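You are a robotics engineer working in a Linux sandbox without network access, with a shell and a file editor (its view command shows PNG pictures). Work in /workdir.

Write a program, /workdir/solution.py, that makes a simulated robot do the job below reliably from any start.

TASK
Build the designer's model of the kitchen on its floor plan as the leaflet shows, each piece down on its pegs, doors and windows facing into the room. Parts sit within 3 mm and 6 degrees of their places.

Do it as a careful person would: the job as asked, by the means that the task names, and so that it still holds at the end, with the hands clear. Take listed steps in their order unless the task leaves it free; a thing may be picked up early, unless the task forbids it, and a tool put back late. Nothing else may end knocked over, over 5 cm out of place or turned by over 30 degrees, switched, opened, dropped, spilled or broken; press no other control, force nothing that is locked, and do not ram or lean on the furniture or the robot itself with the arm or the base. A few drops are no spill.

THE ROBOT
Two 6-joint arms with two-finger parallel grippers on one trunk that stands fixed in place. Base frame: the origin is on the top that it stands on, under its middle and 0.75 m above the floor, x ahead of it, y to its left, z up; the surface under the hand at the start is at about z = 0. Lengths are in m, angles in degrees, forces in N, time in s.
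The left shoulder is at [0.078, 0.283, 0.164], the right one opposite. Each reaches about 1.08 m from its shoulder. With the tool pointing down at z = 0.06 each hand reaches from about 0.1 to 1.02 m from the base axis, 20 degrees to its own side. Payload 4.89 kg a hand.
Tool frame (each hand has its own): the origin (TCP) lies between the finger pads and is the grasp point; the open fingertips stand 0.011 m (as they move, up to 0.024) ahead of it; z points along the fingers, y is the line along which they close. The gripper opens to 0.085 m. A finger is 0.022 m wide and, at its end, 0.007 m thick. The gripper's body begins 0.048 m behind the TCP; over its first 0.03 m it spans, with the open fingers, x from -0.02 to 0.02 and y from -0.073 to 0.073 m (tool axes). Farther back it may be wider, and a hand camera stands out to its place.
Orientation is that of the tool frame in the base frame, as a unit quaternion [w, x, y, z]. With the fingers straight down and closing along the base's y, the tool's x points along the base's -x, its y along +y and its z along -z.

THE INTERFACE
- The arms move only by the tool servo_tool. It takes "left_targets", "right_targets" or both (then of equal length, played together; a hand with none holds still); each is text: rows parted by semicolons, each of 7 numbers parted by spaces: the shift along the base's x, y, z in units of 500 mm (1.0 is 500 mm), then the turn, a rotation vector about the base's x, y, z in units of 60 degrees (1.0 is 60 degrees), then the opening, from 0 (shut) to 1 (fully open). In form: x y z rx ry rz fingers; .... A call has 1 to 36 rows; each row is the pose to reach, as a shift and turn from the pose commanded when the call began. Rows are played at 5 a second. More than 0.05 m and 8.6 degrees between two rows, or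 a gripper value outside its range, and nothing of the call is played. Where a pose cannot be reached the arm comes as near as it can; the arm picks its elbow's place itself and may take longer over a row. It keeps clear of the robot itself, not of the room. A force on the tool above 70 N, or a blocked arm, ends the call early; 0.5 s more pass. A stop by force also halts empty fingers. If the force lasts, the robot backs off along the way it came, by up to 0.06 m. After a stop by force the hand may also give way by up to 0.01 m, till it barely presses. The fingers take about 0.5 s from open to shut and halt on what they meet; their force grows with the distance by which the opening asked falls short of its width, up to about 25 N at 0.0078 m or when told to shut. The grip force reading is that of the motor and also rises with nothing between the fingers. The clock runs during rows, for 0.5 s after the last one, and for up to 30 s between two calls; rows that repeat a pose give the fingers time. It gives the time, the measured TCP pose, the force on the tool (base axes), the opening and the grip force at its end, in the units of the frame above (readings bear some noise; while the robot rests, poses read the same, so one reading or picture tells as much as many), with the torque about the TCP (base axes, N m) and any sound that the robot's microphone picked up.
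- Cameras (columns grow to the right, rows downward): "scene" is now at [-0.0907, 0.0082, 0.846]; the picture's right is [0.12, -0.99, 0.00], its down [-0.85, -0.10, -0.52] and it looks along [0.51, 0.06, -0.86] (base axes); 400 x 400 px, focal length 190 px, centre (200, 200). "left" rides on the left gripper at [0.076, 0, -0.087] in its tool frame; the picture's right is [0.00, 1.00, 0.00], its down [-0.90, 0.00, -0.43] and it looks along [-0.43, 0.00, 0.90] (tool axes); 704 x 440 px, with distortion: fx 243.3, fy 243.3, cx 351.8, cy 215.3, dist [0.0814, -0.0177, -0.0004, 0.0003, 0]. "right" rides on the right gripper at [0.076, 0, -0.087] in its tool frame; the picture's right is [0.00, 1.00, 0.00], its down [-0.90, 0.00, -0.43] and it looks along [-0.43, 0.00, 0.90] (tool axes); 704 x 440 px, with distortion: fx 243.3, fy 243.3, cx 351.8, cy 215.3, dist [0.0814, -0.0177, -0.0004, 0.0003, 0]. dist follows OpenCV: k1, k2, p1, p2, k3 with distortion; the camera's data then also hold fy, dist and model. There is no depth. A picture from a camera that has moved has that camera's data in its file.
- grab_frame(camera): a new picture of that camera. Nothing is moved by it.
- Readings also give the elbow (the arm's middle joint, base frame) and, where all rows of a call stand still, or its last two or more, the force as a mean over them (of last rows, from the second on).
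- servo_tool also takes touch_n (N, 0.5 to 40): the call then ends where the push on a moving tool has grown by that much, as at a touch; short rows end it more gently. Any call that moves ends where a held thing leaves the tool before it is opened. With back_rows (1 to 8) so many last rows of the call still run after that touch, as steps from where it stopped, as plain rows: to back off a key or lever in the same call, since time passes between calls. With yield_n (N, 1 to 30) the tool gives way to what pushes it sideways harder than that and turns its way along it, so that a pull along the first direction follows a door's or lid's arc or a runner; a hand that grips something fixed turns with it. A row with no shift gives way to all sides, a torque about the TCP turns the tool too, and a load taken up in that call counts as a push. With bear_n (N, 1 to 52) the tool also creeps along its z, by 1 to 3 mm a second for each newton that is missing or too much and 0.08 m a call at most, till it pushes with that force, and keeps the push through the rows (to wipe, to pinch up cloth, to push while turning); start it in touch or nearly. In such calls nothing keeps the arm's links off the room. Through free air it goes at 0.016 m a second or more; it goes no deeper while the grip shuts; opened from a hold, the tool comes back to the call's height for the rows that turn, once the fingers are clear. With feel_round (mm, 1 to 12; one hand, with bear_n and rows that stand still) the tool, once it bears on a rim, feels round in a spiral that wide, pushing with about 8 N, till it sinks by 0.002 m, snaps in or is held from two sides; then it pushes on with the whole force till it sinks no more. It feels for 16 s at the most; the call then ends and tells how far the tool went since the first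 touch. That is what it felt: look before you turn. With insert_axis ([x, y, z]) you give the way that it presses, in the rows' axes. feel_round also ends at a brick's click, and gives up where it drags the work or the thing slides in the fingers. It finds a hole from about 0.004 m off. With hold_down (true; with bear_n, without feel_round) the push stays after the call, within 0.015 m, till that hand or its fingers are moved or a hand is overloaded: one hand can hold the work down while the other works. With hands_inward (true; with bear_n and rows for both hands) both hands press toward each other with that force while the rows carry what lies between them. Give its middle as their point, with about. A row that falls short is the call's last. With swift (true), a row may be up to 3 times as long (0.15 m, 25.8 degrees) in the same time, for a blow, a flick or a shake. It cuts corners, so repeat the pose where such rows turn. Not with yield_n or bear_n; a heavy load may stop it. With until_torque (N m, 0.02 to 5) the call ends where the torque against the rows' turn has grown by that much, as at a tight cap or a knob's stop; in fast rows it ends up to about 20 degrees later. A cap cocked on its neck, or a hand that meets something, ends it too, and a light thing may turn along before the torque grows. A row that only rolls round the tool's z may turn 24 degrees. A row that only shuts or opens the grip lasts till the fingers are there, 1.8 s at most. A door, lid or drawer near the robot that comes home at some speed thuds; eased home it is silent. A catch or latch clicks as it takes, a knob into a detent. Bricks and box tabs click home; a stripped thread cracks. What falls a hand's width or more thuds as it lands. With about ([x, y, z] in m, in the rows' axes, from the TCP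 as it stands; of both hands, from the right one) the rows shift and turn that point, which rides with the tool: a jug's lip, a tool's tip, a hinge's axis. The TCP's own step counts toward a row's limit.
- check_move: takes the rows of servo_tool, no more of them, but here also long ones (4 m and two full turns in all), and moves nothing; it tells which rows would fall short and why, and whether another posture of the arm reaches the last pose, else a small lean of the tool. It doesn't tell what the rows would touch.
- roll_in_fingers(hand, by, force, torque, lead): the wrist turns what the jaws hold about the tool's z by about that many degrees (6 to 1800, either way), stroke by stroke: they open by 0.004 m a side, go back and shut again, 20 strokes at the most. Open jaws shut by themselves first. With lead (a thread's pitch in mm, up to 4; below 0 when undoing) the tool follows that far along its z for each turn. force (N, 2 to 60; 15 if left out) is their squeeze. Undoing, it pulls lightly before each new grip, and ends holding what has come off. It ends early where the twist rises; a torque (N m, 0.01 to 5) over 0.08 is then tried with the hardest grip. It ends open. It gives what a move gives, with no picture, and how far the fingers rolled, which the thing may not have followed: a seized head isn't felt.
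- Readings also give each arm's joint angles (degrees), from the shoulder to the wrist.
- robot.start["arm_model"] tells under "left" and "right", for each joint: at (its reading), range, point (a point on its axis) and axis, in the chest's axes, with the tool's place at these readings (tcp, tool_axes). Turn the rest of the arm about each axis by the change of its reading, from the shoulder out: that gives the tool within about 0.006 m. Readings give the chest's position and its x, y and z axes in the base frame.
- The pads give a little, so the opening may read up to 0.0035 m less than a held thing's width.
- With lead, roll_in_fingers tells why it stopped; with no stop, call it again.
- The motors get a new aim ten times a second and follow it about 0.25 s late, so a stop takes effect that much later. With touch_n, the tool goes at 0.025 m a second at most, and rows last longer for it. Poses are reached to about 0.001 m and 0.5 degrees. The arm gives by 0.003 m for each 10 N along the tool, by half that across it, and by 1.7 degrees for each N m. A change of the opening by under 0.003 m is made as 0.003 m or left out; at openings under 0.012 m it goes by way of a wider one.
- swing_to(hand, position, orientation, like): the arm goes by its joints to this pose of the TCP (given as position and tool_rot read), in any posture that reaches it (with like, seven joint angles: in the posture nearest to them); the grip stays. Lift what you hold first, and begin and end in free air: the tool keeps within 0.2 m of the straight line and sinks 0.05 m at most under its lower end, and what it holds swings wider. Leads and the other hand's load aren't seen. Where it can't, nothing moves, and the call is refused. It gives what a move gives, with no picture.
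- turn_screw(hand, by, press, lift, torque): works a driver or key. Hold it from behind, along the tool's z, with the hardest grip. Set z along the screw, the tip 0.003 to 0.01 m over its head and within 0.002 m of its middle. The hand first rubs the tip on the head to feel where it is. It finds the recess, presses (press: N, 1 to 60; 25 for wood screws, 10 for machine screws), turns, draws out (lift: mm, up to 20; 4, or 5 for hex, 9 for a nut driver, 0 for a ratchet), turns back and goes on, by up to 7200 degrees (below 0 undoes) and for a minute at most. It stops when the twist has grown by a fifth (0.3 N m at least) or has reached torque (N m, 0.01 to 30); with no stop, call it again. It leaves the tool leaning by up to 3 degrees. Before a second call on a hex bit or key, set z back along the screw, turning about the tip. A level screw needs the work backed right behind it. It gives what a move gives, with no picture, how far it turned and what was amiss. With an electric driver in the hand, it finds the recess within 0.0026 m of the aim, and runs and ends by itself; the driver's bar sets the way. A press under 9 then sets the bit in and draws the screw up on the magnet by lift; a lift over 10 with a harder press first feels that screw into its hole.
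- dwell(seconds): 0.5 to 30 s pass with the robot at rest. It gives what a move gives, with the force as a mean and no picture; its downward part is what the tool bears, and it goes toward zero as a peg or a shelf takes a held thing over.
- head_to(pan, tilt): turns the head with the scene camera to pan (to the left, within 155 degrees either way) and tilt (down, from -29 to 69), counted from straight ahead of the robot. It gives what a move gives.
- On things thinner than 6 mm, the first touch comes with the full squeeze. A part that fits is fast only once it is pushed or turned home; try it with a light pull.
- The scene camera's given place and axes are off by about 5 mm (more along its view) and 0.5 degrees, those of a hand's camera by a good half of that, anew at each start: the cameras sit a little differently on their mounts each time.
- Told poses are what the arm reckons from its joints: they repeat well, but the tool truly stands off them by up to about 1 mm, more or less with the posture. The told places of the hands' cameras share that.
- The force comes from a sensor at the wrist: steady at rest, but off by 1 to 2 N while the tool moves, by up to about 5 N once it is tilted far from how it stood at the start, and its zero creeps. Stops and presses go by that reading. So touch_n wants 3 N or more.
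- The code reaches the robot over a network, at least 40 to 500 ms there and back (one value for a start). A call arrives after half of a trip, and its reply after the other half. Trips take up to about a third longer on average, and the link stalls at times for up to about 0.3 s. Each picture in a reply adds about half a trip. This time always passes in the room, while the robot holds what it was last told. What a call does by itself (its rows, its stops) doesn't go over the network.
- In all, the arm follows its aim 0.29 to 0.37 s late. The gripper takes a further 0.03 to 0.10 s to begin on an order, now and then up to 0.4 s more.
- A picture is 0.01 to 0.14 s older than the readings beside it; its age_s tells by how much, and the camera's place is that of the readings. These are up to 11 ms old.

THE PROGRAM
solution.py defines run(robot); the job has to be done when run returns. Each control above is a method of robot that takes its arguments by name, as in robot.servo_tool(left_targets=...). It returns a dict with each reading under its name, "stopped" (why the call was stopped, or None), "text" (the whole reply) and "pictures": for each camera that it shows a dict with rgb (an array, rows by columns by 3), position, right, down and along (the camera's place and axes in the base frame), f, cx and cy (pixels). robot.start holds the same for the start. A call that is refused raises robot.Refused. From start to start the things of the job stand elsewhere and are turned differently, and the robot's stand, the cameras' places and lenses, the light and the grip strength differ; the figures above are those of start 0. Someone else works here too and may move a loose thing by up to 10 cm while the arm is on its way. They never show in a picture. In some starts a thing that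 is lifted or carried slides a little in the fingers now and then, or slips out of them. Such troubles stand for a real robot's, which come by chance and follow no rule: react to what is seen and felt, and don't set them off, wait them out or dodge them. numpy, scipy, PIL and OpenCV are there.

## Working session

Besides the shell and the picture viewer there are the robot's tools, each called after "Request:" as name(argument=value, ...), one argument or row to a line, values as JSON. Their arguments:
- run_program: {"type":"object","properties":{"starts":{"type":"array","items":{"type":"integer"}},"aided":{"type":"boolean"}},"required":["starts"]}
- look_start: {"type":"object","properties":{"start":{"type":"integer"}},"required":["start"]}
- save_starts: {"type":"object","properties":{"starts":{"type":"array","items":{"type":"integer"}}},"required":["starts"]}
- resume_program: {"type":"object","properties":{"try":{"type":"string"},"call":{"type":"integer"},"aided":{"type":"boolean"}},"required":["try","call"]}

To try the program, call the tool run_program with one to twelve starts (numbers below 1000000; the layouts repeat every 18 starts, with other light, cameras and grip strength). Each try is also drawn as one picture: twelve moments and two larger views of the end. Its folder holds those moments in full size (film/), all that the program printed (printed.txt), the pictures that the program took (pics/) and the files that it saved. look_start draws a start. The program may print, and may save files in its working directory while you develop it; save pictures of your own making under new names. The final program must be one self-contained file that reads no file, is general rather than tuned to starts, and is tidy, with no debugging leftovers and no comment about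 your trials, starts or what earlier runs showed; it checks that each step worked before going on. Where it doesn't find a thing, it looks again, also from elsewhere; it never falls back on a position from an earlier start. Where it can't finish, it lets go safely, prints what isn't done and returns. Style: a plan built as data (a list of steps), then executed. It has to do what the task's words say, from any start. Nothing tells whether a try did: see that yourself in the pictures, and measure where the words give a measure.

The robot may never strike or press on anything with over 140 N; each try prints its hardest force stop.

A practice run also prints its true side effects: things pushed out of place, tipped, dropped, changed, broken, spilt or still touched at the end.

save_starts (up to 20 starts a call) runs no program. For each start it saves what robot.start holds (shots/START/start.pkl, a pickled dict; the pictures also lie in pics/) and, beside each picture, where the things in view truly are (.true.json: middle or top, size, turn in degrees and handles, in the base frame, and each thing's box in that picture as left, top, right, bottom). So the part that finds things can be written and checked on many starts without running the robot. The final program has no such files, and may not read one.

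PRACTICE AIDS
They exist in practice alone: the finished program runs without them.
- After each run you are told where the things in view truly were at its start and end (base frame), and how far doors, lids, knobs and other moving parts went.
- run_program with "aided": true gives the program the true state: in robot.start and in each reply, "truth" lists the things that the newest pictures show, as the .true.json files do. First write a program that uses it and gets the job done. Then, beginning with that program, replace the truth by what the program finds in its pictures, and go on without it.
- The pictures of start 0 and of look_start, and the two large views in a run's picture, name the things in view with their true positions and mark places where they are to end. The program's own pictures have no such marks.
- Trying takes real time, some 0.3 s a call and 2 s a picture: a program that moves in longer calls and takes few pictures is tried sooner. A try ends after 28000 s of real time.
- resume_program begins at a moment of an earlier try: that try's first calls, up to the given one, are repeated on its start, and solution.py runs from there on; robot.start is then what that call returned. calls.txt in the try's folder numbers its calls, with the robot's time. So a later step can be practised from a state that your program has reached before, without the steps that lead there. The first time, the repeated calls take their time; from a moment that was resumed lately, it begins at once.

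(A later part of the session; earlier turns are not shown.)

```bash
cd /workdir/dev; cat m_site.py m_find.py
```

```text
# ----------------------------------------------------------------------------
# What stands on the table
# ----------------------------------------------------------------------------

PLATE = Boxes.spanning((*PLATE_SPAN, 0, PLATE_TOP))
PLATE_PEGS = peg_boxes([np.add(step.at[:2], hole) for step in PLAN if step.at[2] == PLATE_TOP for hole in step.kind.holes], PLATE_TOP)
TABLE_SPAN, TABLE_EDGE = (-0.2, 0.8, -0.66, 0.66), -0.1
MOST_VIEWS, TALL = 50, 60


@functools.lru_cache(maxsize=None)
def model_outline(built):
    """The plate, the footprints that are still bare, and the pieces of the steps that are done."""
    bare = [step.footprint for step in PLAN if step.at[2] == PLATE_TOP and step not in built]
    plate = plate_outline(bare)
    plate.solid = PLATE
    return sum((step.kind.outline.at(step.pose) for step in built), plate)


class Site:
    def __init__(self, floor, leaflet, views):
        self.floor, self.leaflet, self.views = floor, LEAFLET_SOLID.at(leaflet), views
        self.built, self.loose, self.bare_racks = (), [], Boxes()
        self.doubtful = []       # weak finds, which may be worth a closer look
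        self.phantoms = []       # finds that a closer look proved false
        self.lost = []           # pieces that have gone from where they were
        self.alarms = []         # the kinds that seemed to have moved, and from where
        self.suspects = set()    # the built steps whose pieces may have left their places
        self.floor_lost = self.searched = False

    @property
    def model(self):
        return model_outline(self.built)

    def sights(self, but=None):
        """What may hide something from a camera."""
        return self.leaflet + self.model.solid.at(self.floor) + solid_of(p for p in self.loose if p is not but)

    def things(self, but=None):
        """What an arm has to keep clear of."""
        racks = sum((piece.rack for piece in self.loose), self.bare_racks)
        return self.sights(but) + racks + PLATE_PEGS.at(self.floor) + HEAD_POST

    def missing(self):
        """The kinds of the pieces that are neither built nor known to lie somewhere."""
        kinds = [step.kind for step in PLAN if step not in self.built]
        for piece in self.loose:
            kinds.remove(piece.kind)
        return kinds

    def wanted(self, needed):
        """The missing kinds that can't wait: the needed one, those that were lost, and those tall enough to be run into."""
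        return [kind for kind in self.missing()
                if kind is needed or kind.size[2] > TALL or any(piece.kind is kind for piece in self.lost)]

    def on_plate(self, point):
        return PLATE.at(self.floor).distances(point * [1, 1, 0]).min() < 10 * MM

    def may_be(self, piece):
        """Whether a find is a new one, and stands where there is room for it."""
        model = sum((step.kind.blocks.at(step.pose) for step in self.built), PLATE).at(self.floor)
        return (piece.middle[0] > TABLE_EDGE and piece.fits_among(self.loose)
                and not piece.overlaps(self.leaflet + model + HEAD_POST)
                and not any(false.up @ piece.up for false in self.phantoms_near(piece, 4 * MM)))

    def phantoms_near(self, piece, reach):
        return [false for false in self.phantoms if false.kind is piece.kind and np.linalg.norm(false.middle - piece.middle) < reach]

    def candidates(self, kind, grid, lying):
        """Where the views suggest a piece of a kind: as it is laid out or, with lying, in any other way."""
        rests = [(RACK_TOP * kind.racked, np.eye(3))]
        if lying:
            rests += itertools.product((0, (PLATE_TOP + 2) * MM), (np.eye(3), turn(90 * X), turn(90 * Y)))
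        former = [piece for piece in self.lost if piece.kind is kind]
        fallen, found = any(piece.tumbled for piece in former), []
        for index, (level, attitude) in enumerate(rests):
            pieces = [Piece(kind, frame, level=index == 0, tumbled=fallen or index > 0)
                      for frame in guesses(kind, self.views, grid, level, attitude)]
            pieces = [p for p in pieces if self.may_be(p) and (level > RACK_TOP) == self.on_plate(p.middle)]
            found += pieces[:5 if lying else 14]
        for piece in former:
            if np.linalg.norm(piece.middle[:2] - grid.mean((0, 1))) < 0.05:
                found += filter(self.may_be, [*self.perches(piece), *self.leanings(piece)])
        return with_variants(found)

    def leanings(self, piece):
        """How a piece may have come to lean on something near its last place."""
        spot = piece.middle * [1, 1, 0] + 0.03 * Z
        views = nearest_views(self.views, spot, 4)
        if len(views) < 2:
            return []
        known = sum((other.kind.outline.at(other.pose) for other in self.loose), self.model.at(self.floor))
        frames = leaning_guesses(piece.kind, views, grid_over(*span_round(spot, 0.135)), self.things(), known)
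        return [Piece(piece.kind, frame, level=False, tumbled=True) for frame in frames]

    def perches(self, piece):
        """How a piece may have come to rest right under its last pose: flat, or tilted by a peg."""
        kind, things = piece.kind, self.things() + BOUNDS
        tilts = np.degrees(np.arctan(PEG * MM / kind.half[[1, 0]]))[:, None] * [X, Y]
        for tilt, x, y in itertools.product((0 * X, *tilts, *-tilts), (0, -7 * MM, 7 * MM), (0, -7 * MM, 7 * MM)):
            frame = nudged(piece.pose @ pose(kind.middle), np.r_[x, y, 0, tilt]) @ pose(-kind.middle)
            drops = np.arange(-2 * MM, kind.solid.at(frame).corners()[..., 2].min() + 2 * MM, 4 * MM)
            rests = (Piece(kind, shifted(frame, -drop * Z), level=False, tumbled=piece.tumbled) for drop in drops)
            yield from itertools.islice((rest for rest in rests if rest.solid.gap(things) < 2 * MM), 2)

    def detect(self, span, lying):
        """Look through the views for the missing pieces in a span of the table."""
        grid, wanted = grid_over(*span), self.missing()
        candidates = [piece for kind in dict.fromkeys(wanted) for piece in self.candidates(kind, grid, lying)]
        chosen, self.doubtful = choose_pieces(candidates, wanted, self.views, self.sights(), self.may_be)
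        for piece in chosen:
            piece.sure = piece.share > SURE_SHARE and not piece.tumbled
        self.loose += chosen

    def refit(self, piece, views):
        """Give a piece that pose near its own which some views bear out best."""
        self.loose.remove(piece)
        kind, others = piece.kind, self.sights()
        grid = grid_over(*span_round(piece.middle, kind.half.max() + 0.06))
        places = guesses(kind, views, grid, max(piece.middle[2] - abs(piece.up @ kind.half), 0), piece.attitude, 6)
        rivals = with_variants(replace(piece, pose=place, faced=False) for place in [piece.pose, *places])
        for find in [piece, *rivals]:
            fit_loose(find, views, others)
            find.share *= self.may_be(find)
        best = max(rivals, key=lambda rival: rival.share * (np.linalg.norm(rival.middle - piece.middle) < 0.05))
        if best.share > piece.share + 0.02:
            vars(piece).update(vars(best))
        self.loose.append(piece)

    def next_unsure(self):
        """The tallest find that wants a closer look, else the best weak one of a missing kind; or None."""
        unsure = [piece for piece in self.loose if not piece.sure]
        if unsure:
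            return max(unsure, key=lambda piece: piece.middle[2])
        for piece in self.doubtful:
            if (piece.share > FAINT_SHARE and piece.kind in self.missing() and self.may_be(piece)
                    and not self.phantoms_near(piece, 12 * MM)):
                self.loose.append(piece)
                return piece
        return None

    def headroom(self):
        """The height over which a hand can meet no piece whose place is still unknown."""
        kinds = self.missing() + [piece.kind for piece in self.loose if not piece.sure]
        return max((kind.size[2] * MM + 0.035 for kind in kinds), default=0.0)

    def take(self, piece):
        self.loose = [other for other in self.loose if other is not piece]
        self.bare_racks += piece.rack
        for view in self.views:
            view.free &= view.uncovered([piece.solid])

    def lose(self, piece):
        """Give up what was known of a piece's place, and the views that still show it there."""
        self.views = []
        self.take(piece)
        self.lost.append(piece)

    def doubt(self, piece):
        """Keep a piece's place only as a guess, which fresh views have to bear out."""
        self.lose(piece)
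        self.loose.append(piece)
        piece.sure = False

    def note(self, view):
        """Keep a view, and let it confirm and sharpen the poses of the loose pieces near it."""
        def near(piece, reach):
            return piece.sure and np.linalg.norm(piece.middle - view.eye) < reach and nearest_views([view], piece.middle, 1)

        excused = [kind for kind, eye in self.alarms if np.linalg.norm(eye - view.eye) < 0.02]
        moved = [piece for piece in self.loose
                 if piece.kind not in excused and near(piece, 0.34) and has_moved(piece, view, self.sights(piece))]
        for piece in moved:
            self.alarms.append((piece.kind, view.eye))
            self.doubt(piece)
        self.views = self.views[1 - MOST_VIEWS:] + [view]
        if moved:
            raise Trouble(f"the {moved[0].kind.name} isn't where it was")
        for piece in self.loose:
            if near(piece, 0.27):
                fit_loose(piece, self.views, self.sights(piece))

    def fit_model(self, views, floor, cargo=Boxes()):
        others = cargo.grown(2 * MM) + self.leaflet + solid_of(self.loose)
        return fit_pose(self.model, views, floor, (3 * MM, 3 * MM, MM, 0.2, 0.2, 1), (6, 4, 2.5, 1.5, 1.5), others)

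    def register(self, view, cargo, follow):
        """Move a view's camera to where the model says that it is; with follow, move the model first.

        Returns the move, and suspects the built pieces whose edges don't show.
        """
        fit = self.fit_model([view], self.floor, cargo)
        self.floor_lost = fit.share < 0.5
        if self.floor_lost:
            raise Trouble("the floor plan isn't where it was")
        end = len(self.model.points)
        for step in reversed(self.built):
            start = end - len(step.kind.outline.points)
            hits, end = fit.hits[(start <= fit.index) & (fit.index < end)], start
            if len(hits) >= 40 and hits.mean() < 0.25:
                self.suspects.add(step)
        if follow:
            self.floor = flat_pose(*fit.pose[:2, 3], 0, yaw_of(fit.pose))
        move = self.floor @ inv(fit.pose)
        view.camera = move @ view.camera
        return move

    def find_floor(self, views):
        """Find the plate again, near where it was."""
        size = np.ptp(np.reshape(PLATE_SPAN, (2, 2)), axis=1)
        places = spot_tops(views, grid_over(*span_round(self.floor[:3, 3], 0.34)), PLATE_TOP * MM, *size, 6)
        places = [place @ flat_pose(0, 0, 0, 180 * (place[:3, 0] @ self.floor[:3, 0] < 0)) for place in places]
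        fit = max((self.fit_model(views, place) for place in [self.floor, *places]), key=lambda fit: fit.share)
        self.floor, self.floor_lost = flat_pose(*fit.pose[:2, 3], 0, yaw_of(fit.pose)), fit.share < 0.5

    def blind_spots(self, arms):
        """Bare places round the plate, those that the views show least first."""
        spots = np.array([(x, y + self.floor[1, 3], 0.015) for x in np.arange(-0.03, 0.71, 0.04) for y in np.arange(-0.52, 0.53, 0.04)])
        spots = spots[np.min([np.linalg.norm(spots[:, :2] - arm.shoulder[:2], axis=1) for arm in arms], axis=0) > 0.12]
        spots = spots[self.things().distances(spots * [1, 1, 0]).min(0) > 0.015]
        seen = sum((view.shows(view.project(spots)) * ~self.sights().hide(view.eye, spots)
                    / ((spots - view.eye) ** 2).sum(1) for view in self.views), np.zeros(len(spots)))
        return spots[np.argsort(seen)]

    def resting_places(self, piece, attitude):
        """Poses for a piece in an attitude, on bare places near it that leave room for the fingers."""
        half = np.abs(attitude @ piece.kind.half)
        spots = np.array([(x, y, 0) for x in np.arange(0.275, 0.7, 0.025) for y in np.arange(-0.5, 0.51, 0.025)])
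        things = self.things(piece)
        room = things.distances(spots + 10 * MM * Z).min(0) - np.hypot(*half[:2])
        awkward = np.linalg.norm(spots - piece.middle, axis=1) + 5 * np.maximum(0.045 - room, 0)
        resting = pose(half[2] * Z, attitude) @ pose(-piece.kind.middle)
        places = [flat_pose(*spot, yaw) @ resting for spot in spots[np.argsort(awkward)[:24:4]] for yaw in range(0, 360, 30)]
        return [place for place in places if piece.kind.solid.at(place).gap(things) > 0.012]


# ----------------------------------------------------------------------------
# Looking
# ----------------------------------------------------------------------------

NEAR_LOOKS, WIDE_LOOKS = (0.15, 0.19, 0.24, 0.3), (0.24, 0.3, 0.36)


class GivingUp(Exception):
    """The job can't be finished."""


def survey_poses(arm):
    """Poses from which an arm sees the plate at several yaws, and those for its side of the table."""
    side = arm.inward
    over_plate = [tool_pose((0.34, 0, 0.28), 0, 10 * Y), tool_pose((0.33, -0.02 * side, 0.19), -90 * side),
                  tool_pose((0.33, 0.02 * side, 0.19), 90 * side), tool_pose((0.27, -0.03 * side, 0.24), 180)]
    along_side = []
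    for x, yaw, lean, z in ((0.25, 90, 25, 0.27), (0.42, 90, 25, 0.28), (0.58, 90, 25, 0.31),
                            (0.54, 0, 25, 0.32), (0.45, -90, 0, 0.27), (0.25, -90, 0, 0.26)):
        y = 0.268 * x - 0.297 - WRIST_BEHIND_TCP * np.sin(np.radians(lean))
        along_side.append(tool_pose((x, side * y, z), side * yaw, -side * lean * X))
    return over_plate, along_side


def face_points(kind, frame, normals):
    """Points spread over some sides of a piece at a pose, with their normals."""
    spread = np.array(list(itertools.product((-0.9, 0, 0.9), repeat=2)))
    points = [kind.middle + normal * (kind.half + 0.5 * MM) + np.insert(part, np.abs(normal).argmax(), 0) * kind.half
              for normal in normals for part in spread]
    return apply(frame, points), np.repeat(normals, len(spread), axis=0) @ frame[:3, :3].T


def patch_round(spot, reach, height):
    """Points of a level square round a spot."""
    steps = np.linspace(-reach, reach, 5)
    return spot * [1, 1, 0] + [(x, y, height) for x in steps for y in steps]


class Finder(Mover):
    def survey(self):
        """Find the plate, the leaflet and the pieces."""
        for arm in self.arms:
            arm.move(shifted(arm.aim, (0.33 - arm.aim[2, 3]) * Z))
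        self.arms[1].move(tool_pose((0.5, 0.33, 0.33), 0))
        views = []
        for arm in self.arms:
            first, own = self.study_plate(arm)
            for tool in survey_poses(arm)[1]:
                arm.move(tool)
                own.append(arm.look())
            second = calibrate(own, first.floor, first.mount, (3, 2))
            _, floor, arm.mount = second if second.share > first.share - 0.1 else first
            for view in own:
                view.camera = nudged(view.told, arm.mount)
            views += own
        self.site = Site(floor, find_leaflet(views, floor), views)
        self.site.detect(TABLE_SPAN, False)

    def study_plate(self, arm):
        """Look at the plate from several yaws, which also tells how the arm's camera sits on its mount."""
        for shift, enough in ((0, 0, 0), 0.88), ((0.03, 0, 0.05), 0.82), ((-0.03, 0, 0.09), 0.7):
            views = []
            for tool in survey_poses(arm)[0]:
                arm.move(shifted(tool, shift))
                views.append(arm.look())
            calibration = find_plate(views)
            if calibration.share > enough:
                return calibration, views
        raise GivingUp("the floor plan can't be found")

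    def look_at(self, points, normals, distances, views, blockers):
        """Add to some views one of points that face along normals, from a good new place; returns whether there is one."""
        site, eyes = self.site, [view.eye for view in views]
        arms = sorted(self.arms, key=lambda arm: np.linalg.norm(arm.shoulder - points.mean(0)), reverse=len(eyes) == 3)
        for arm in arms:
            for park in self.parks(arm):
                vantages = self.room(arm, park).vantages(points, normals, blockers, distances, eyes, site.headroom())
                for tool in itertools.islice(vantages, 5):
                    if self.gets_to(arm, tool, park):
                        self.make_way(arm, park)
                        self.go(arm, tool)
                        views.append(arm.look())
                        site.note(views[-1])
                        return True
        return False

    def look_over_plate(self):
        site, views = self.site, []
        for _ in range(3):
            self.look_at(patch_round(site.floor[:3, 3], 0.13, 0.05), Z, WIDE_LOOKS, views, site.sights())
        return views

    def examine(self, piece):
        """Look closely at an unsure find, and keep or drop it."""
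        site, views = self.site, []
        points, normals = face_points(piece.kind, piece.pose, (X, Y, Z, -X, -Y, -Z))
        for count in 1, 2, 3:
            self.look_at(points, normals, NEAR_LOOKS, views, site.sights(piece))
            if count > 1:
                site.refit(piece, views or site.views)
                if abs(piece.share - LEAST_SHARE) > 0.06:
                    break
        piece.sure = piece.share > LEAST_SHARE
        if not piece.sure:
            site.loose.remove(piece)
            site.phantoms.append(piece)

    def verify(self):
        for piece in itertools.islice(iter(self.site.next_unsure, None), len(PLAN)):
            self.examine(piece)

    def search(self, spot, needed):
        """Look round a spot for the missing pieces, however they lie."""
        site, points, views = self.site, patch_round(spot, 0.09, 0.03), []
        while site.wanted(needed) and len(views) < 4 and self.look_at(points, Z, WIDE_LOOKS, views, site.sights()):
            if len(views) % 2 == 0:
                site.detect(span_round(spot, 0.22), True)
                self.verify()

    def find_pieces(self, needed=None):
        """Look for the wanted pieces: where they were last, then all over the table."""
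        site, searched = self.site, []

        def search_at(spots):
            for spot in spots:
                if site.wanted(needed) and all(np.linalg.norm((spot - former)[:2]) > 0.15 for former in searched):
                    searched.append(spot)
                    self.search(spot, needed)

        self.verify()
        search_at([piece.middle for piece in site.lost])
        if site.wanted(needed):
            site.detect(TABLE_SPAN, True)
            self.verify()
            spots = site.blind_spots(self.arms)
            search_at(sorted(spots, key=lambda spot: min((np.linalg.norm(spot - piece.middle) for piece in site.lost), default=0)))
        site.lost, site.doubtful, site.phantoms, site.searched = [], [], [], True

    def face(self, piece):
        """Look at a piece till it is clear which way round it lies, or five looks have not told."""
        site, views = self.site, []
        while not piece.faced:
            face_piece(piece, site.views, site.sights(piece))
            points, normals = [], []
            for frame, face in itertools.product(lookalikes(piece), telling_faces(piece)):
                marked = face.points[face.pattern > 0.2]
                marked = marked[np.linspace(0, len(marked) - 1, 12).astype(int)] + MM * face.normal
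                points += list(apply(frame, marked))
                normals += [frame[:3, :3] @ face.normal] * len(marked)
            if piece.faced or len(views) == 5 or not self.look_at(np.array(points), np.array(normals), NEAR_LOOKS[:3],
                                                                  views, site.sights()):
                return
```

```bash
cd /workdir/dev; cat m_body.py m_grip.py x_log.py
```

```text
# ----------------------------------------------------------------------------
# The robot's shape
# ----------------------------------------------------------------------------

DOWN = np.diag([-1.0, 1.0, -1.0])
FULL_OPENING = 0.085
WRIST_BEHIND_TCP, WRIST_ASIDE, WRIST_LINK = 0.242, 0.134, 0.1
UPPER_ARM, FOREARM, FOLDED_ARM, SHOULDER_SWEEP, BASE_RADIUS = 0.425, 0.392, 0.113, 0.24, 0.079
CAMERA_AT = np.array([0.076, 0, -0.087])
HEAD_POST = Boxes.spanning((-160, 35, -45, 45, 0, 60), (-160, -48, -14, 14, 0, 900))


def tool_pose(position, yaw, lean=(0, 0, 0)):
    """The tool pointing down, turned by yaw and then leaned by a rotation vector."""
    return pose(position, turn(lean) @ turn(yaw * Z) @ DOWN)


def fingertip_reach(width):
    """How far the fingertips stand ahead of the TCP at an opening."""
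    return np.sqrt(0.0571 ** 2 - (0.0376 - (FULL_OPENING - width) / 2) ** 2) - 0.0323


@functools.lru_cache(maxsize=None)
def hand_boxes(width_mm):
    """The gripper in the tool frame: the two pads first, the camera and its stalk last."""
    half, tip = width_mm / 2, fingertip_reach(width_mm * MM) / MM
    knee = (59, -62 - 0.58 * half)
    bars = [((half + 3.5, tip - 34.5), (half + 3.5, tip - 3.5), 7, 22),
            ((half + 10, tip - 40), (half + 10, tip - 9), 6, 15),
            ((half + 8, tip - 43), (half + 24.5, tip - 52), 13, 28),
            ((half + 7.5, tip - 44), (12.7, -79), 12, 39),
            ((half + 24.5, tip - 52), knee, 13, 28),
            (knee, (30, -86), 14, 20)]
    boxes = Boxes()
    for start, end, thickness, breadth in bars:
        for side in (1, -1):
            ends = np.array([(0, side * y, z) for y, z in (start, end)]) * MM
            way = unit(ends[1] - ends[0])
            size = breadth * MM, thickness * MM, np.linalg.norm(ends[1] - ends[0]) + thickness * MM
            boxes += Boxes(ends.mean(0), np.column_stack([X, np.cross(way, X), way]), np.divide(size, 2))
    return boxes + Boxes.spanning((-15, 15, -22, 22, -104, -49), (-15, 15, -42, 42, -104, -66),
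                                  (-38, 38, -38, 38, -160, -102), (-58, -37, -17, 17, -123, -82),
                                  (37, 66, -4, 4, -126, -104), (62, 97, -12, 12, -118, -81))


def hand_at(tool, width):
    return hand_boxes(round(width / MM)).at(tool)


def tubes(*parts):
    """Balls along tubes, each given by its two ends and its radius."""
    chains = [spaced(start, end, 0.5 * radius) for start, end, radius in parts]
    return Balls(np.vstack(chains), np.repeat([part[2] for part in parts], [len(chain) for chain in chains]))


class Posture:
    """How an arm stands, elbow up, for a tool pose: its plane's heading, its wrist's twist and its links.

    The slack is the reach that it has to spare; below zero, the pose is out of reach.
    """

    def __init__(self, shoulder, tool):
        inward = -np.sign(shoulder[1])
        self.shoulder, self.along = shoulder, tool[:3, 2]
        self.wrist = tool[:3, 3] - WRIST_BEHIND_TCP * self.along
        x, y, _ = self.wrist - shoulder
        radius = np.hypot(x, y)
        heading = np.arctan2(y, x) - inward * np.arcsin(WRIST_ASIDE / max(radius, WRIST_ASIDE))
        across = np.array([-np.sin(heading), np.cos(heading), 0])
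        self.heading, self.aside, self.hinge = np.degrees(heading), inward * across, unit(cross(self.along, across))
        self.twist = np.degrees(np.arctan2(-self.hinge @ tool[:3, 1], -self.hinge @ tool[:3, 0]))
        self.fore_end = self.wrist - WRIST_LINK * self.hinge - WRIST_ASIDE * self.aside
        length = np.linalg.norm(self.fore_end - shoulder)
        chord = (self.fore_end - shoulder) / length
        self.slack = min(radius - WRIST_ASIDE, length - FOLDED_ARM, UPPER_ARM + FOREARM - length,
                         WRIST_BEHIND_TCP * (0.98 - abs(self.along @ across)))
        part = min((length ** 2 + UPPER_ARM ** 2 - FOREARM ** 2) / (2 * length), UPPER_ARM)
        self.elbow = shoulder + part * chord + np.sqrt(UPPER_ARM ** 2 - part ** 2) * cross(chord, across)

    def link(self, start, end, *parts):
        """Tubes on a link, each given in mm by how far along and aside its two ends lie, and by its radius."""
        axes = np.array([unit(end - start), self.aside]) * MM
        return tubes(*((start + first @ axes, start + last @ axes, radius * MM) for first, last, radius in parts))

    def foot(self):
        return self.link(self.shoulder, self.shoulder - Z, ((0, 0), (44, 0), 87), ((128, 0), (135, 0), 100))

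    def upper(self):
        return self.link(self.shoulder, self.elbow, ((-12, 132), (50, 143), 80), ((115, 139), (320, 139), 46),
                         ((395, 164), (411, 116), 82))

    def fore(self):
        return self.link(self.elbow, self.fore_end, ((-11, 25), (67, 5), 65), ((110, 5), (295, 7), 40),
                         ((332, -4), (408, 7), 60))

    def outer(self):
        """The three links of the wrist."""
        fore_end, wrist = self.fore_end, self.wrist
        return tubes((fore_end + 0.05 * self.aside, fore_end + 0.115 * self.aside, 0.04),
                     (wrist - (WRIST_LINK + 0.026) * self.hinge, wrist, 0.041),
                     (wrist - 0.026 * self.along, wrist + 0.08 * self.along, 0.041))

    def moving(self):
        return self.upper + self.fore + self.outer

    @property
    def links(self):
        return self.foot + self.moving


# ----------------------------------------------------------------------------
# Grips
# ----------------------------------------------------------------------------

WIDEST_GRIP = 0.0795
DEPTHS = np.array([0.5, 1.7, 2.8, 4, 5.4, 6.5, 8.3, 10, 12.5, 15, 18, 21, 25, 30]) * MM
LEANS = (0, 12, -12, 22, -22, 33, -33, 45, -45, 57, -57)
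PAD = np.array([(x, 0, -back) for x in range(-10, 11, 2) for back in range(1, 37, 2)]) * MM
# How far the open pads stand off the piece, how far the fingers keep from other things, and the cost of that.
SPACINGS = ((8 * MM, 6 * MM, 0.0), (5 * MM, 4 * MM, 0.15), (3 * MM, 2.5 * MM, 0.4))
# How far the hand keeps from the robot itself, which may refuse the smaller gaps, and the cost of that.
SELF_GAPS = ((9 * MM, 0.0), (SELF_GAP, 0.3), (0.0, 1.0), (-3 * MM, 1.5))
LEAST_GAP, USUAL_SLIDE, MOST_LEAN = 1.5 * MM, 7 * MM, 61


@dataclass(eq=False)
class Grip:
    """A way to hold a piece, in the piece's frame."""
    tool: np.ndarray
    width: float
    contact: np.ndarray      # the middle of the area that the pads touch
    spread: float            # that area's mean radius
    shallow: float           # how much less of a slide it would stand than the deepest grip

    def merit(self, kind, frames):
        """How good the grip is for a piece that is taken and put down in these poses."""
        leans = np.degrees(np.arccos(np.clip([-frame[2, :3] @ self.tool[:3, 2] for frame in frames], -1, 1)))
        lever = max(np.linalg.norm(frame[:2, :3] @ (self.contact - kind.middle)) for frame in frames)
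        strain = 8 * kind.half.prod() * lever / self.spread / 0.003
        merit = 1 - self.shallow - strain - min(lever, 0.03) / 0.04 - ((leans / 30) ** 2).sum() / 8
        return merit if leans.max() < MOST_LEAN else -np.inf


@functools.lru_cache(maxsize=None)
def grips_for(kind, up):
    """The grips across a piece that rests with this axis of its own pointing up."""
    up, grips = np.array(up, float), []
    lows, highs = kind.blocks.middles - kind.blocks.halves, kind.blocks.middles + kind.blocks.halves
    for closing in (*np.eye(3), *-np.eye(3)):
        if closing @ up or 2 * abs(closing @ kind.half) > WIDEST_GRIP:
            continue
        side, axis = np.cross(closing, up), np.abs(closing).argmax()
        reach, height = abs(side @ kind.half), 2 * abs(up @ kind.half)
        offsets = [0] if kind.round and up[2] else np.arange(-(reach // 0.005), reach // 0.005 + 1) * 0.005
        for lean, offset, depth in itertools.product(LEANS, offsets, DEPTHS):
            if depth + 11 * MM * abs(np.sin(np.radians(lean))) > height - LEAST_GAP:
                continue
            along = turn(lean * closing) @ -up
            tips = pose(kind.middle + (height / 2 - depth) * up + offset * side,
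                        np.column_stack([np.cross(closing, along), closing, along]))
            points = apply(tips, PAD)
            over = np.delete((points[:, None] > lows) & (points[:, None] < highs), axis, axis=2).all(2)
            if not over.any():
                continue
            low, high = lows[over.any(0), axis].min(), highs[over.any(0), axis].max()
            touched = points[(over & (lows[:, axis] < low + MM)).any(1) & (over & (highs[:, axis] > high - MM)).any(1)]
            if len(touched) >= 15:
                tips[axis, 3] = (low + high) / 2
                shallow = 2 * (np.exp(-depth / USUAL_SLIDE) - np.exp((LEAST_GAP - height) / USUAL_SLIDE))
                grips.append(Grip(tips @ pose(-fingertip_reach(high - low) * Z), high - low, touched.mean(0),
                                  np.sqrt(touched.var(0).sum()), shallow))
    return grips


def corner_grips(kind):
    """Grips on two opposite edges of a small piece that stands: just good enough to move it to a better place."""
    width, depth, height = kind.size
    blade = Kind(kind.name, (np.hypot(width, depth), 10, height), ())
    diagonals = [flat_pose(0, 0, 0, np.degrees(np.arctan2(side * depth, width))) for side in (1, -1)]
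    return [replace(grip, tool=diagonal @ grip.tool, contact=apply(diagonal, grip.contact))
            for diagonal in diagonals for grip in grips_for(blade, tuple(Z)) if grip.width > 11 * MM]


@dataclass(eq=False)
class Transfer:
    """How a piece gets to a goal: the arm, its grip and openings, and where the other arm waits."""
    arm: Arm
    grip: Grip
    turn: np.ndarray         # which of the piece's equal poses the grip counts from
    goal: np.ndarray
    opening: float
    release: float
    park: np.ndarray

    def tool_at(self, piece):
        return piece.pose @ self.turn @ self.grip.tool


def hand_fits(tool, widths, things):
    """Whether the hand has room at a pose with its fingers at these widths, and on the way straight up."""
    return (all(hand_at(tool, width).gap(things, LEAST_GAP) >= LEAST_GAP for width in widths)
            and all(hand_at(shifted(tool, rise * Z), max(widths)).gap(things, LEAST_GAP) >= LEAST_GAP
                    for rise in np.arange(0.015, 0.15, 0.015)))


def transfers(piece, grips, goals, arms, may_park, things, focus, shunned):
    """The ways to move a piece to one of the goals, which differ only in place and yaw; the best first.

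    Of equal ways, that one comes first which ends with the hand's camera nearest to the focus.
    """
    kind, goals, options = piece.kind, np.array(goals), []
    turns = [flat_pose(0, 0, 0, yaw) for yaw in (range(0, 180, 30) if kind.round and piece.up[2] else (0,))]
    frames = [*piece.pose @ turns, *goals]
    around = {margin: things.widened(margin - LEAST_GAP) + BOUNDS for _, margin, _ in SPACINGS}
    for grip in grips:
        offsets = np.linalg.norm((goals @ grip.tool @ np.r_[CAMERA_AT, 1])[:, :2] - focus[:2], axis=1)
        merit = grip.merit(kind, (piece.pose, goals[0])) - 0.1 * offsets.min()
        choices = tuple(np.argsort(offsets)[:24])
        for index, arm, (standoff, margin, cost), (self_gap, risk) in itertools.product(range(len(turns)), arms, SPACINGS, SELF_GAPS):
            if merit > -2.5 and grip.width + 2 * standoff <= FULL_OPENING + MM:
                options.append((merit - cost - risk - 0.3 * (arm.shoulder[1] * piece.middle[1] < 0), grip, index, arm,
                                min(grip.width + 2 * standoff, FULL_OPENING), margin, self_gap, choices))

    @functools.lru_cache(maxsize=None)
    def roomy_goals(grip, release, choices):
        if hand_at(grip.tool, grip.width)[2:].gap(kind.solid, 2 * MM) < 2 * MM:
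            return []
        return [k for k in choices if hand_fits(goals[k] @ grip.tool, (grip.width, release), around[SPACINGS[-1][1]])]

    @functools.lru_cache(maxsize=None)
    def own_gap(arm, grip, index, opening, number):
        """The robot's least gap to itself where it grips the piece at one of the frames, if it gets there."""
        park, tool = arm.other.parks[number], frames[index] @ grip.tool
        laden = Room(arm, things, park, kind.solid.at(inv(grip.tool)), opening, SELF_GAPS[-1][0])
        rising = [shifted(tool, rise * Z) for rise in (0, 0.035, 0.07)]
        if all(map(laden.reaches, rising)):
            return min(gap for at in rising for gap in laden.own_gaps(at, arm.posture(at)))
        return -np.inf

    @functools.lru_cache(maxsize=None)
    def roomy_start(grip, index, opening, margin):
        tool, blocks = frames[index] @ grip.tool, kind.blocks.at(frames[index])
        return (hand_fits(tool, (grip.width, opening), around[margin])
                and all(hand_at(shifted(tool, rise * Z), opening).gap(blocks) > MM for rise in np.arange(0.005, 0.04, 0.005)))

    for _, grip, index, arm, opening, margin, self_gap, choices in sorted(options, key=lambda option: -option[0]):
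        tool, release = frames[index] @ grip.tool, min(opening, grip.width + 8 * MM)
        if (not (roomy_start(grip, index, opening, margin) and roomy_goals(grip, release, choices))
                or arm.posture(tool).slack < 0
                or any(arm is former and np.allclose(tool, spoilt, atol=reach) for former, spoilt, reach in shunned)):
            continue
        for k, number in itertools.product(roomy_goals(grip, release, choices), range(len(PARKS))):
            if (own_gap(arm, grip, index, opening, number) > self_gap
                    and own_gap(arm, grip, len(turns) + k, release, number) > max(self_gap, SELF_GAP) and may_park(arm, number)):
                yield Transfer(arm, grip, turns[index], goals[k], opening, release, arm.other.parks[number])
                break


def tips_toward_upright(piece):
    """The attitudes that one tip of the hand can give a lying piece, those nearest to upright first."""
    def tippable(up, new_up):
        return not up @ new_up and 2 * abs(np.cross(up, new_up) @ piece.kind.half) <= WIDEST_GRIP

    ups = [up for up in (Z, X, -X, Y, -Y) if tippable(piece.up, up)]
    ups.sort(key=lambda up: (not up[2], not tippable(up, Z), abs(up @ piece.kind.half)))
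    return [turn(90 * np.cross(up, Z)) for up in ups]


# ---- development log (not part of the final program) ----
import pickle, time, traceback
LOG, STATE = [], dict(pics=0, t=0.0, truth=None, b=None, step=None)
import builtins
TRACE = open('trace.txt', 'w')
def say(*a): builtins.print('%5.0f' % STATE['t'], *a, flush=True, file=TRACE)
def print(*a):
    builtins.print(*a); say(*a)
    if a[0].startswith('Stopped'): say(traceback.format_exc(-4))
def r1(v, k=1): return str(np.round(np.asarray(v, float), k).tolist()).replace(' ', '')
def slim(a): return {k: v for k, v in a.reading.items() if k not in ('pictures', 'text', 'truth', 'arm_model')}
def snap(b):
    s = b.site
    return dict(pic=STATE['pics'], t=STATE['t'], floor=s.floor, leaflet=vars(s.leaflet), racks=vars(s.bare_racks), built=[PLAN.index(st) for st in s.built],
        step=STATE['step'] and PLAN.index(STATE['step']), suspects=[PLAN.index(st) for st in s.suspects], loose=[{**vars(p), 'kind': p.kind.name} for p in s.loose], lost=[{**vars(p), 'kind': p.kind.name} for p in s.lost],
        views=[v.number for v in s.views],
        arms={a.side: dict(reading=slim(a), aim=a.aim, mount=a.mount, opening=a.opening,
            load=a.load and dict(name=a.load.piece.kind.name, hold=a.load.hold, grip=vars(a.load.transfer.grip), goal=a.load.transfer.goal, release=a.load.transfer.release)) for a in b.arms})
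class Spy:
    def __init__(s, robot): s._r = robot; s.start = robot.start; s.Refused = robot.Refused
    def __getattr__(s, name):
        f = getattr(s._r, name)
        def g(**k):
            r = f(**k); STATE['t'] = r.get('time', STATE['t'])
            if name == 'grab_frame':
                STATE['pics'] += 1; STATE['truth'] = r.get('truth')
                LOG.append(('pic', k['camera'], r.get('truth'), {a.side: (slim(a), a.mount) for a in STATE['b'].arms}))
            if STATE['t'] > 4500 and name == 'grab_frame': raise SystemError('too long')
            if r.get('stopped'): say('STOPPED', r['stopped'][:120])
            t = r.get('text', '')
            for w in ('thud', 'click', 'crack', 'sound'):
                if w in t: say('SOUND', t[max(0, t.index(w) - 40):t.index(w) + 60].replace('\n', ' ')); break
            return r
        return g
def wrap_method(cls, name, before=None, after=None, log=True):
    f = getattr(cls, name)
    def g(self, *a, **k):
        b = STATE['b']
        if log and b and b.site is not None: LOG.append((name, snap(b), [getattr(x, 'side', None) or getattr(getattr(x, 'kind', None), 'name', None) or getattr(x, 'number', None) or (x if isinstance(x, (bool, np.bool_, np.ndarray)) else None) for x in a]))
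        if before: before(self, *a, **k)
        r = f(self, *a, **k)
        if after: after(self, r, *a, **k)
        return r
    setattr(cls, name, g)
_fit_pose = fit_pose
FITS = []
def fit_pose(*a, **k):
    r = _fit_pose(*a, **k); FITS.append(r); del FITS[:-60]; return r
_calibrate = calibrate
def calibrate(*a):
    r = _calibrate(*a); say('calibrate %.2f' % r.share, r1(r.mount[:3] / MM), r1(r.mount[3:], 2)); return r
def fs(f): return '%.2f/%.2f/%d' % (f.share, f.even_share, f.count)
def true_of(kind, near):
    tt = [t for t in STATE['truth'] or [] if t['name'].endswith(kind.name)]
    return min(tt, key=lambda t: np.linalg.norm(t['centre'][:2] - near[:2])) if tt else None
def terr(kind, frame):
    c = apply(frame, (kind.solid.corners().reshape(-1, 3).max(0) + kind.solid.corners().reshape(-1, 3).min(0)) / 2); t = true_of(kind, c)
    return t and r1((t['centre'] - c) / MM) + ' %.0f' % wrap(t['yaw'] - yaw_of(frame))
def _looked(a, v): v.number = STATE['pics'] - 1
def _pick(b, p, t):
    g = t.grip
    say('PICK', p.kind.name, t.arm.side, r1(p.middle, 2), 'w%.0f o%.0f' % (g.width / MM, t.opening / MM), 'contact', r1(g.contact / MM, 0), 'lean %.0f' % np.linalg.norm(t.arm.yaw_and_lean(t.tool_at(p))[1]), 'merit %.2f' % g.merit(p.kind, (p.pose, t.goal)))
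def _approached(b, r, p, t): say('  over %.2f' % p.share, 'true-est', terr(p.kind, p.pose))
def _picked(b, r, p, t):
    a = t.arm; LOG.append(('lifted', snap(b), [a.side]))
def slid_by(a, hold):
    g = a.load.transfer.grip; sl = pose(-g.contact) @ g.tool @ hold @ pose(g.contact)
    return r1(sl[:3, 3] / MM) + r1(rotvec_of(sl))
def off(frame, place):
    d = inv(place) @ frame
    return r1(d[:3, 3] / MM) + r1(rotvec_of(d @ flat_pose(0, 0, 0, -30 * round(yaw_of(d) / 30))))
def _sight(b, *a): FITS.clear()
def _sighted(b, seen, a, w, e=None):
    fit = [f for f in FITS if f.pose is seen][0]
    k = a.load.piece.kind; n = 2 if w else 1
    say('  sight' + '+' * bool(e) + '*' * bool(w), ' '.join('%.2f' % f.share for f in FITS[:n]), fs(FITS[n]), *(['SLID', fs(fit)] if fit is not FITS[n] else []), 'at', off(fit.pose, b.site.floor @ STATE['step'].pose),
        'slid', slid_by(a, a.load.hold), 'true', terr(k, a.tool @ inv(a.load.transfer.grip.tool)))
def _push(b, a, home): STATE['f'] = a.force; STATE['pushing'] = []
def _played(a, r, *x, **k):
    if STATE.get('pushing') is not None: STATE['pushing'].append(r1(a.force - STATE['f']) + ' %.1f' % ((a.tool[2, 3] - a.aim[2, 3]) / MM))
def _pushed(b, r, a, home): say('  push', r, *STATE['pushing']); STATE['pushing'] = None
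def _stands(b, *a): STATE['n'] = STATE['pics']
def _stood(b, r, st, v):
    f = FITS[-1]
    if len(v) < 2 or not r or f.merit < 0.7: say('  stands', st.kind.name, r, fs(f), off(f.pose, b.site.floor @ st.pose), 'looks', STATE['pics'] - STATE['n'], 'true', terr(st.kind, b.site.floor @ st.pose))
def _surveyed(b, r): say('survey', r1(b.site.floor[:2, 3], 3), r1(yaw_of(b.site.floor)), 'missing', [k.name for k in b.site.missing()], [(p.kind.name[:5], int(p.share * 100)) for p in b.site.loose if not p.sure])
def _detected(s, r, span, lying):
    if lying: say('detect', r1(span, 2), 'missing', [k.name for k in s.missing()], [(p.kind.name[:5], int(p.share * 100), r1(p.middle, 3), r1(p.up, 0)) for p in s.loose[-2:] + s.doubtful[:2]])
def _examine(b, p): STATE['was'] = p.share
def _examined(b, r, p): say('examine', p.kind.name, p.sure, '%.2f -> %.2f' % (STATE['was'], p.share), r1(p.middle, 2), 'true-est', terr(p.kind, p.pose))
def _face(b, p): STATE['n'] = STATE['pics']
def _faced(b, r, p):
    if STATE['pics'] > STATE['n']: say('face', p.kind.name, p.faced, 'looks', STATE['pics'] - STATE['n'])
wrap_method(Arm, 'look', None, _looked, False)
wrap_method(Arm, 'play', None, _played, False)
wrap_method(Site, 'detect', None, _detected)
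wrap_method(Site, 'note')
wrap_method(Builder, 'approach', None, _approached)
wrap_method(Builder, 'pick', _pick, _picked)
wrap_method(Builder, 'plan')
wrap_method(Builder, 'sight_load', _sight, _sighted)
wrap_method(Builder, 'push', _push, _pushed)
wrap_method(Builder, 'stands', _stands, _stood)
wrap_method(Builder, 'survey', lambda b: STATE.update(b=b), _surveyed)
wrap_method(Builder, 'examine', _examine, _examined)
wrap_method(Builder, 'face', _face, _faced)
wrap_method(Builder, 'mend')
wrap_method(Builder, 'set_down', lambda b, a, g: say('  set down', r1(g[:3, 3], 2)))
wrap_method(Builder, 'watch', None, lambda b, r, a, g, e: r or say('  watch', r))
def _fetch(b, st):
    STATE['step'] = st; pickle.dump(LOG, open('log.pkl', 'wb'))
wrap_method(Builder, 'fetch', _fetch, None, False)
wrap_method(Builder, 'put_aside')
wrap_method(Builder, 'check', lambda b, v: (len(b.site.suspects) > len(v) and len(v) < 2) and say('  suspects', [s.kind.name for s in b.site.suspects]), None, False)
_run = run
def run(robot):
    t0 = time.process_time()
    try:
        _run(Spy(robot))
    except Exception:
        print(traceback.format_exc())
    finally:
        pickle.dump(LOG, open('log.pkl', 'wb')); say('end cpu', round(time.process_time() - t0), 'pics', STATE['pics'])
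```

```bash
cd /workdir/dev; cat m_kit.py; ls /workdir; for r in /workdir/*/037_*; do echo $r; tail -n 1 $r/trace.txt 2>/dev/null; stat -c '%y' $r/calls.txt; done 2>&1 | head -40
```

```text
# ----------------------------------------------------------------------------
# The kit and the plan, in mm.  The floor plan's frame lies under the plate's middle, with x to the
# right and y to the back wall; a piece's frame lies under its middle and, once built, has those axes.
# ----------------------------------------------------------------------------

PLATE_SPAN, PLATE_TOP, SHEET_INSET, PEG = (-178, 178, -131, 131), 20, 0.85, 6
NEAR, RIGHT, LEFT = (0, -1, 0), (1, 0, 0), (-1, 0, 0)


def pair(x, y, about=(0, 0)):
    return (about[0] - x, about[1] - y), (about[0] + x, about[1] + y)


def peg_boxes(places, height):
    return Boxes.spanning(*[(x - 2, x + 2, y - 2, y + 2, height, height + PEG) for x, y in places])


def spots(columns, rows, width, height):
    """Marks of one size on a face, as seen from outside: to the right of its middle line, and up."""
    return tuple((x, y, width, height) for x in columns for y in rows)


@dataclass(frozen=True, eq=False)
class Kind:
    """A kind of piece."""
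    name: str
    size: tuple
    holes: tuple
    pegs: tuple = ()
    front: tuple = None      # the side with doors or windows
    marks: tuple = ()        # the dark knobs, seams and panes on that side
    parts: tuple = ()        # its blocks, if it is more than one plain block
    fittings: tuple = ()     # what else stands out from it
    lopsided: bool = False   # it has no front, but its pegs or blocks tell one end from the other
    speckled: bool = None    # whether it is, where that alone tells it from another kind
    round: bool = False
    racked: bool = False     # it comes standing on a peg strip

    def half(self):
        return np.multiply(self.size, MM / 2)

    def middle(self):
        return self.half * Z

    def hole_points(self):
        return np.array([(x, y, 0) for x, y in self.holes]) * MM

    def blocks(self):
        x, y, z = self.size
        return Boxes.spanning(*(self.parts or [(-x / 2, x / 2, -y / 2, y / 2, 0, z)]))

    def solid(self):
        return self.blocks + peg_boxes(self.pegs, self.size[2]) + Boxes.spanning(*self.fittings)

    def outline(self):
        if self.round:
            return Outline.of_drum(self.half[0], (self.size[2] - 1) * MM)
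        return Outline.of_blocks(self.blocks, self.solid)

    @property
    def free_turns(self):
        """The turns about its upright axis that leave it the same."""
        return range(0, 360, 30) if self.round else (0,) if self.front or self.lopsided else (0, 180)


CHEST = Kind("drawer chest", (79, 33, 50), pair(25, 0), pair(25, 0, (0, 7.5)), NEAR,
             spots((-19.7, 19.7), (12, 26.3, 40.6), 8, 2))
FRIDGE = Kind("fridge", (50, 42, 98), pair(14, 0), pair(14, 0), NEAR, ((-14, 60.5, 10, 16), (-4, 51, 1, 94)))
NICHE = Kind("beadboard niche", (79, 18, 27), pair(25, 0), pair(25, 0), NEAR,
             spots(range(-36, 37, 4), (13.5,), 0.5, 27))
CUPBOARD = Kind("fridge cupboard", (50, 42, 32), pair(14, 0), (), NEAR, spots((-4, 4), (5.7,), 2, 2) + ((0, 16, 0.3, 30),))
PANTRY = Kind("pantry", (27, 33, 125), pair(0, 8), ((0, 0),), NEAR, spots((0,), (43.5, 55.5), 2, 2))
CHINA = Kind("china cupboard", (79, 22, 47), pair(25, 0, (0, 2)), (), NEAR,
             spots((-29.6, -9.9, 9.9, 29.6), (23.5,), 13.5, 40))
CROWN = Kind("crown molding", (136, 33, 12), pair(54.5, 0), speckled=False)
KNEE_WALL = Kind("knee wall", (106, 20, 58), pair(35, 0), pair(35, 0))
ISLAND_BASE = Kind("island base", (48, 118, 43), pair(0, 40), pair(0, 40), RIGHT,
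                   spots((-38.7, 0, 38.7), (36.6,), 6.5, 2) + spots((-38.7, 0, 38.7), (27.5,), 2, 2))
SINK_UNIT = Kind("sink unit", (32, 133, 41), pair(0, 45), pair(0, 45), RIGHT,
                 spots((-49.8, -16.6, 16.6, 49.8), (34.8,), 6, 2) + spots((-49.8, -16.6, 16.6, 49.8), (25.7,), 2, 2))
BALUSTRADE = Kind("balustrade", (106, 12, 52), pair(35, 0), lopsided=True,
                  parts=((-41, 53, -6, 6, 42.5, 52), (-53, 53, -7, 7, 0, 10), (-53, -41, -6, 6, 10, 58)),
                  fittings=((-41, 52, -2, 2, 10, 42.5),))
ISLAND_TOP = Kind("island top", (55, 126, 10), pair(0, 40))
COUNTER = Kind("sink counter", (34, 135, 10), pair(0, 45), pair(0, 7, (-2, 48)), lopsided=True, speckled=True,
               fittings=((-15, -1, -2, 2, 10, 24),))
BIN = Kind("pedal bin", (16, 16, 23), ((0, 0),), round=True)
MICROWAVE = Kind("microwave", (20, 28, 17), pair(0, 7), (), RIGHT,
                 spots((-13.2, 6, 13.2), (8.5,), 1.6, 17) + spots((0,), (1, 16), 28, 2))
ARCH = Kind("arch", (116, 12, 140), pair(48, 0), racked=True,
            parts=((-58, 58, -6, 6, 113, 140), (-58, -38, -6, 6, 0, 113), (38, 58, -6, 6, 0, 113)),
            fittings=((-38, 38, -5.5, 5.5, 100, 113),))
HUTCH_WALL = Kind("hutch wall", (224, 12, 140), pair(85, 0), racked=True)
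PATIO_WALL = Kind("patio door wall", (12, 236, 125), pair(0, 90), (), LEFT, spots((-27, 27), (56.5,), 50, 99), racked=True)
WINDOW_WALL = Kind("window wall", (12, 236, 110), pair(0, 90), (), RIGHT, spots((-75.5, -45.5, -15.5), (80,), 26, 32),
                   racked=True)


@dataclass(frozen=True, eq=False)
class Step:
    """Put a piece of a kind down on its pegs, with its frame at a point of the floor plan's frame."""
    number: int              # the leaflet's; steps of one number may come in any order
    kind: Kind
    at: tuple

    @property
    def pose(self):
        return pose(np.multiply(self.at, MM))

    @property
    def footprint(self):
        (x, y, _), (width, depth, _) = self.at, self.kind.size
        return x - width / 2, x + width / 2, y - depth / 2, y + depth / 2

    def rests_on(self, other):
        return other.at[2] < self.at[2] and self.kind.blocks.at(self.pose).gap(other.kind.solid.at(other.pose)) < -MM


PLAN = [
    Step(2, CHEST, (89.4, 95.3, 20)),
    Step(2, FRIDGE, (-6, 90.8, 20)),
    Step(3, NICHE, (89.4, 102.8, 70)),
    Step(3, CUPBOARD, (-6, 90.8, 118)),
    Step(4, PANTRY, (35, 95.3, 20)),
    Step(4, CHINA, (89.4, 100.8, 97)),
    Step(4, PANTRY, (143.9, 95.3, 20)),
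    Step(5, CROWN, (89.4, 95.3, 145)),
    Step(6, KNEE_WALL, (104.6, -109, 20)),
    Step(6, ISLAND_BASE, (-32.8, -55.2, 20)),
    Step(6, SINK_UNIT, (-140.6, -51.2, 20)),
    Step(7, BALUSTRADE, (104.6, -109, 78)),
    Step(7, ISLAND_TOP, (-32.8, -55.2, 63)),
    Step(7, COUNTER, (-140.6, -51.2, 61)),
    Step(8, BIN, (-139.8, 61.8, 20)),
    Step(8, MICROWAVE, (-142.6, -3.2, 71)),
    Step(9, HUTCH_WALL, (59.3, 119, 20)),
    Step(9, ARCH, (-113.3, 119, 20)),
    Step(10, PATIO_WALL, (165.1, -6, 20)),
    Step(10, WINDOW_WALL, (-165.1, -6, 20)),
]
alltruth.txt
dev
o.png
pics
runs
shots
solution.py
start0
/workdir/runs/037_start108
 4519 end cpu 1520 pics 402
1970-01-01 00:00:00.000000000 +0000
/workdir/runs/037_start109
  476 end cpu 214 pics 57
1970-01-01 00:00:00.000000000 +0000
/workdir/runs/037_start111
 2635 end cpu 1498 pics 276
1970-01-01 00:00:00.000000000 +0000
/workdir/runs/037_start116
 2323 end cpu 582 pics 246
1970-01-01 00:00:00.000000000 +0000
/workdir/runs/037_start119
 2842 end cpu 1312 pics 292
1970-01-01 00:00:00.000000000 +0000
/workdir/runs/037_start120
 4514 end cpu 3149 pics 316
1970-01-01 00:00:00.000000000 +0000
```

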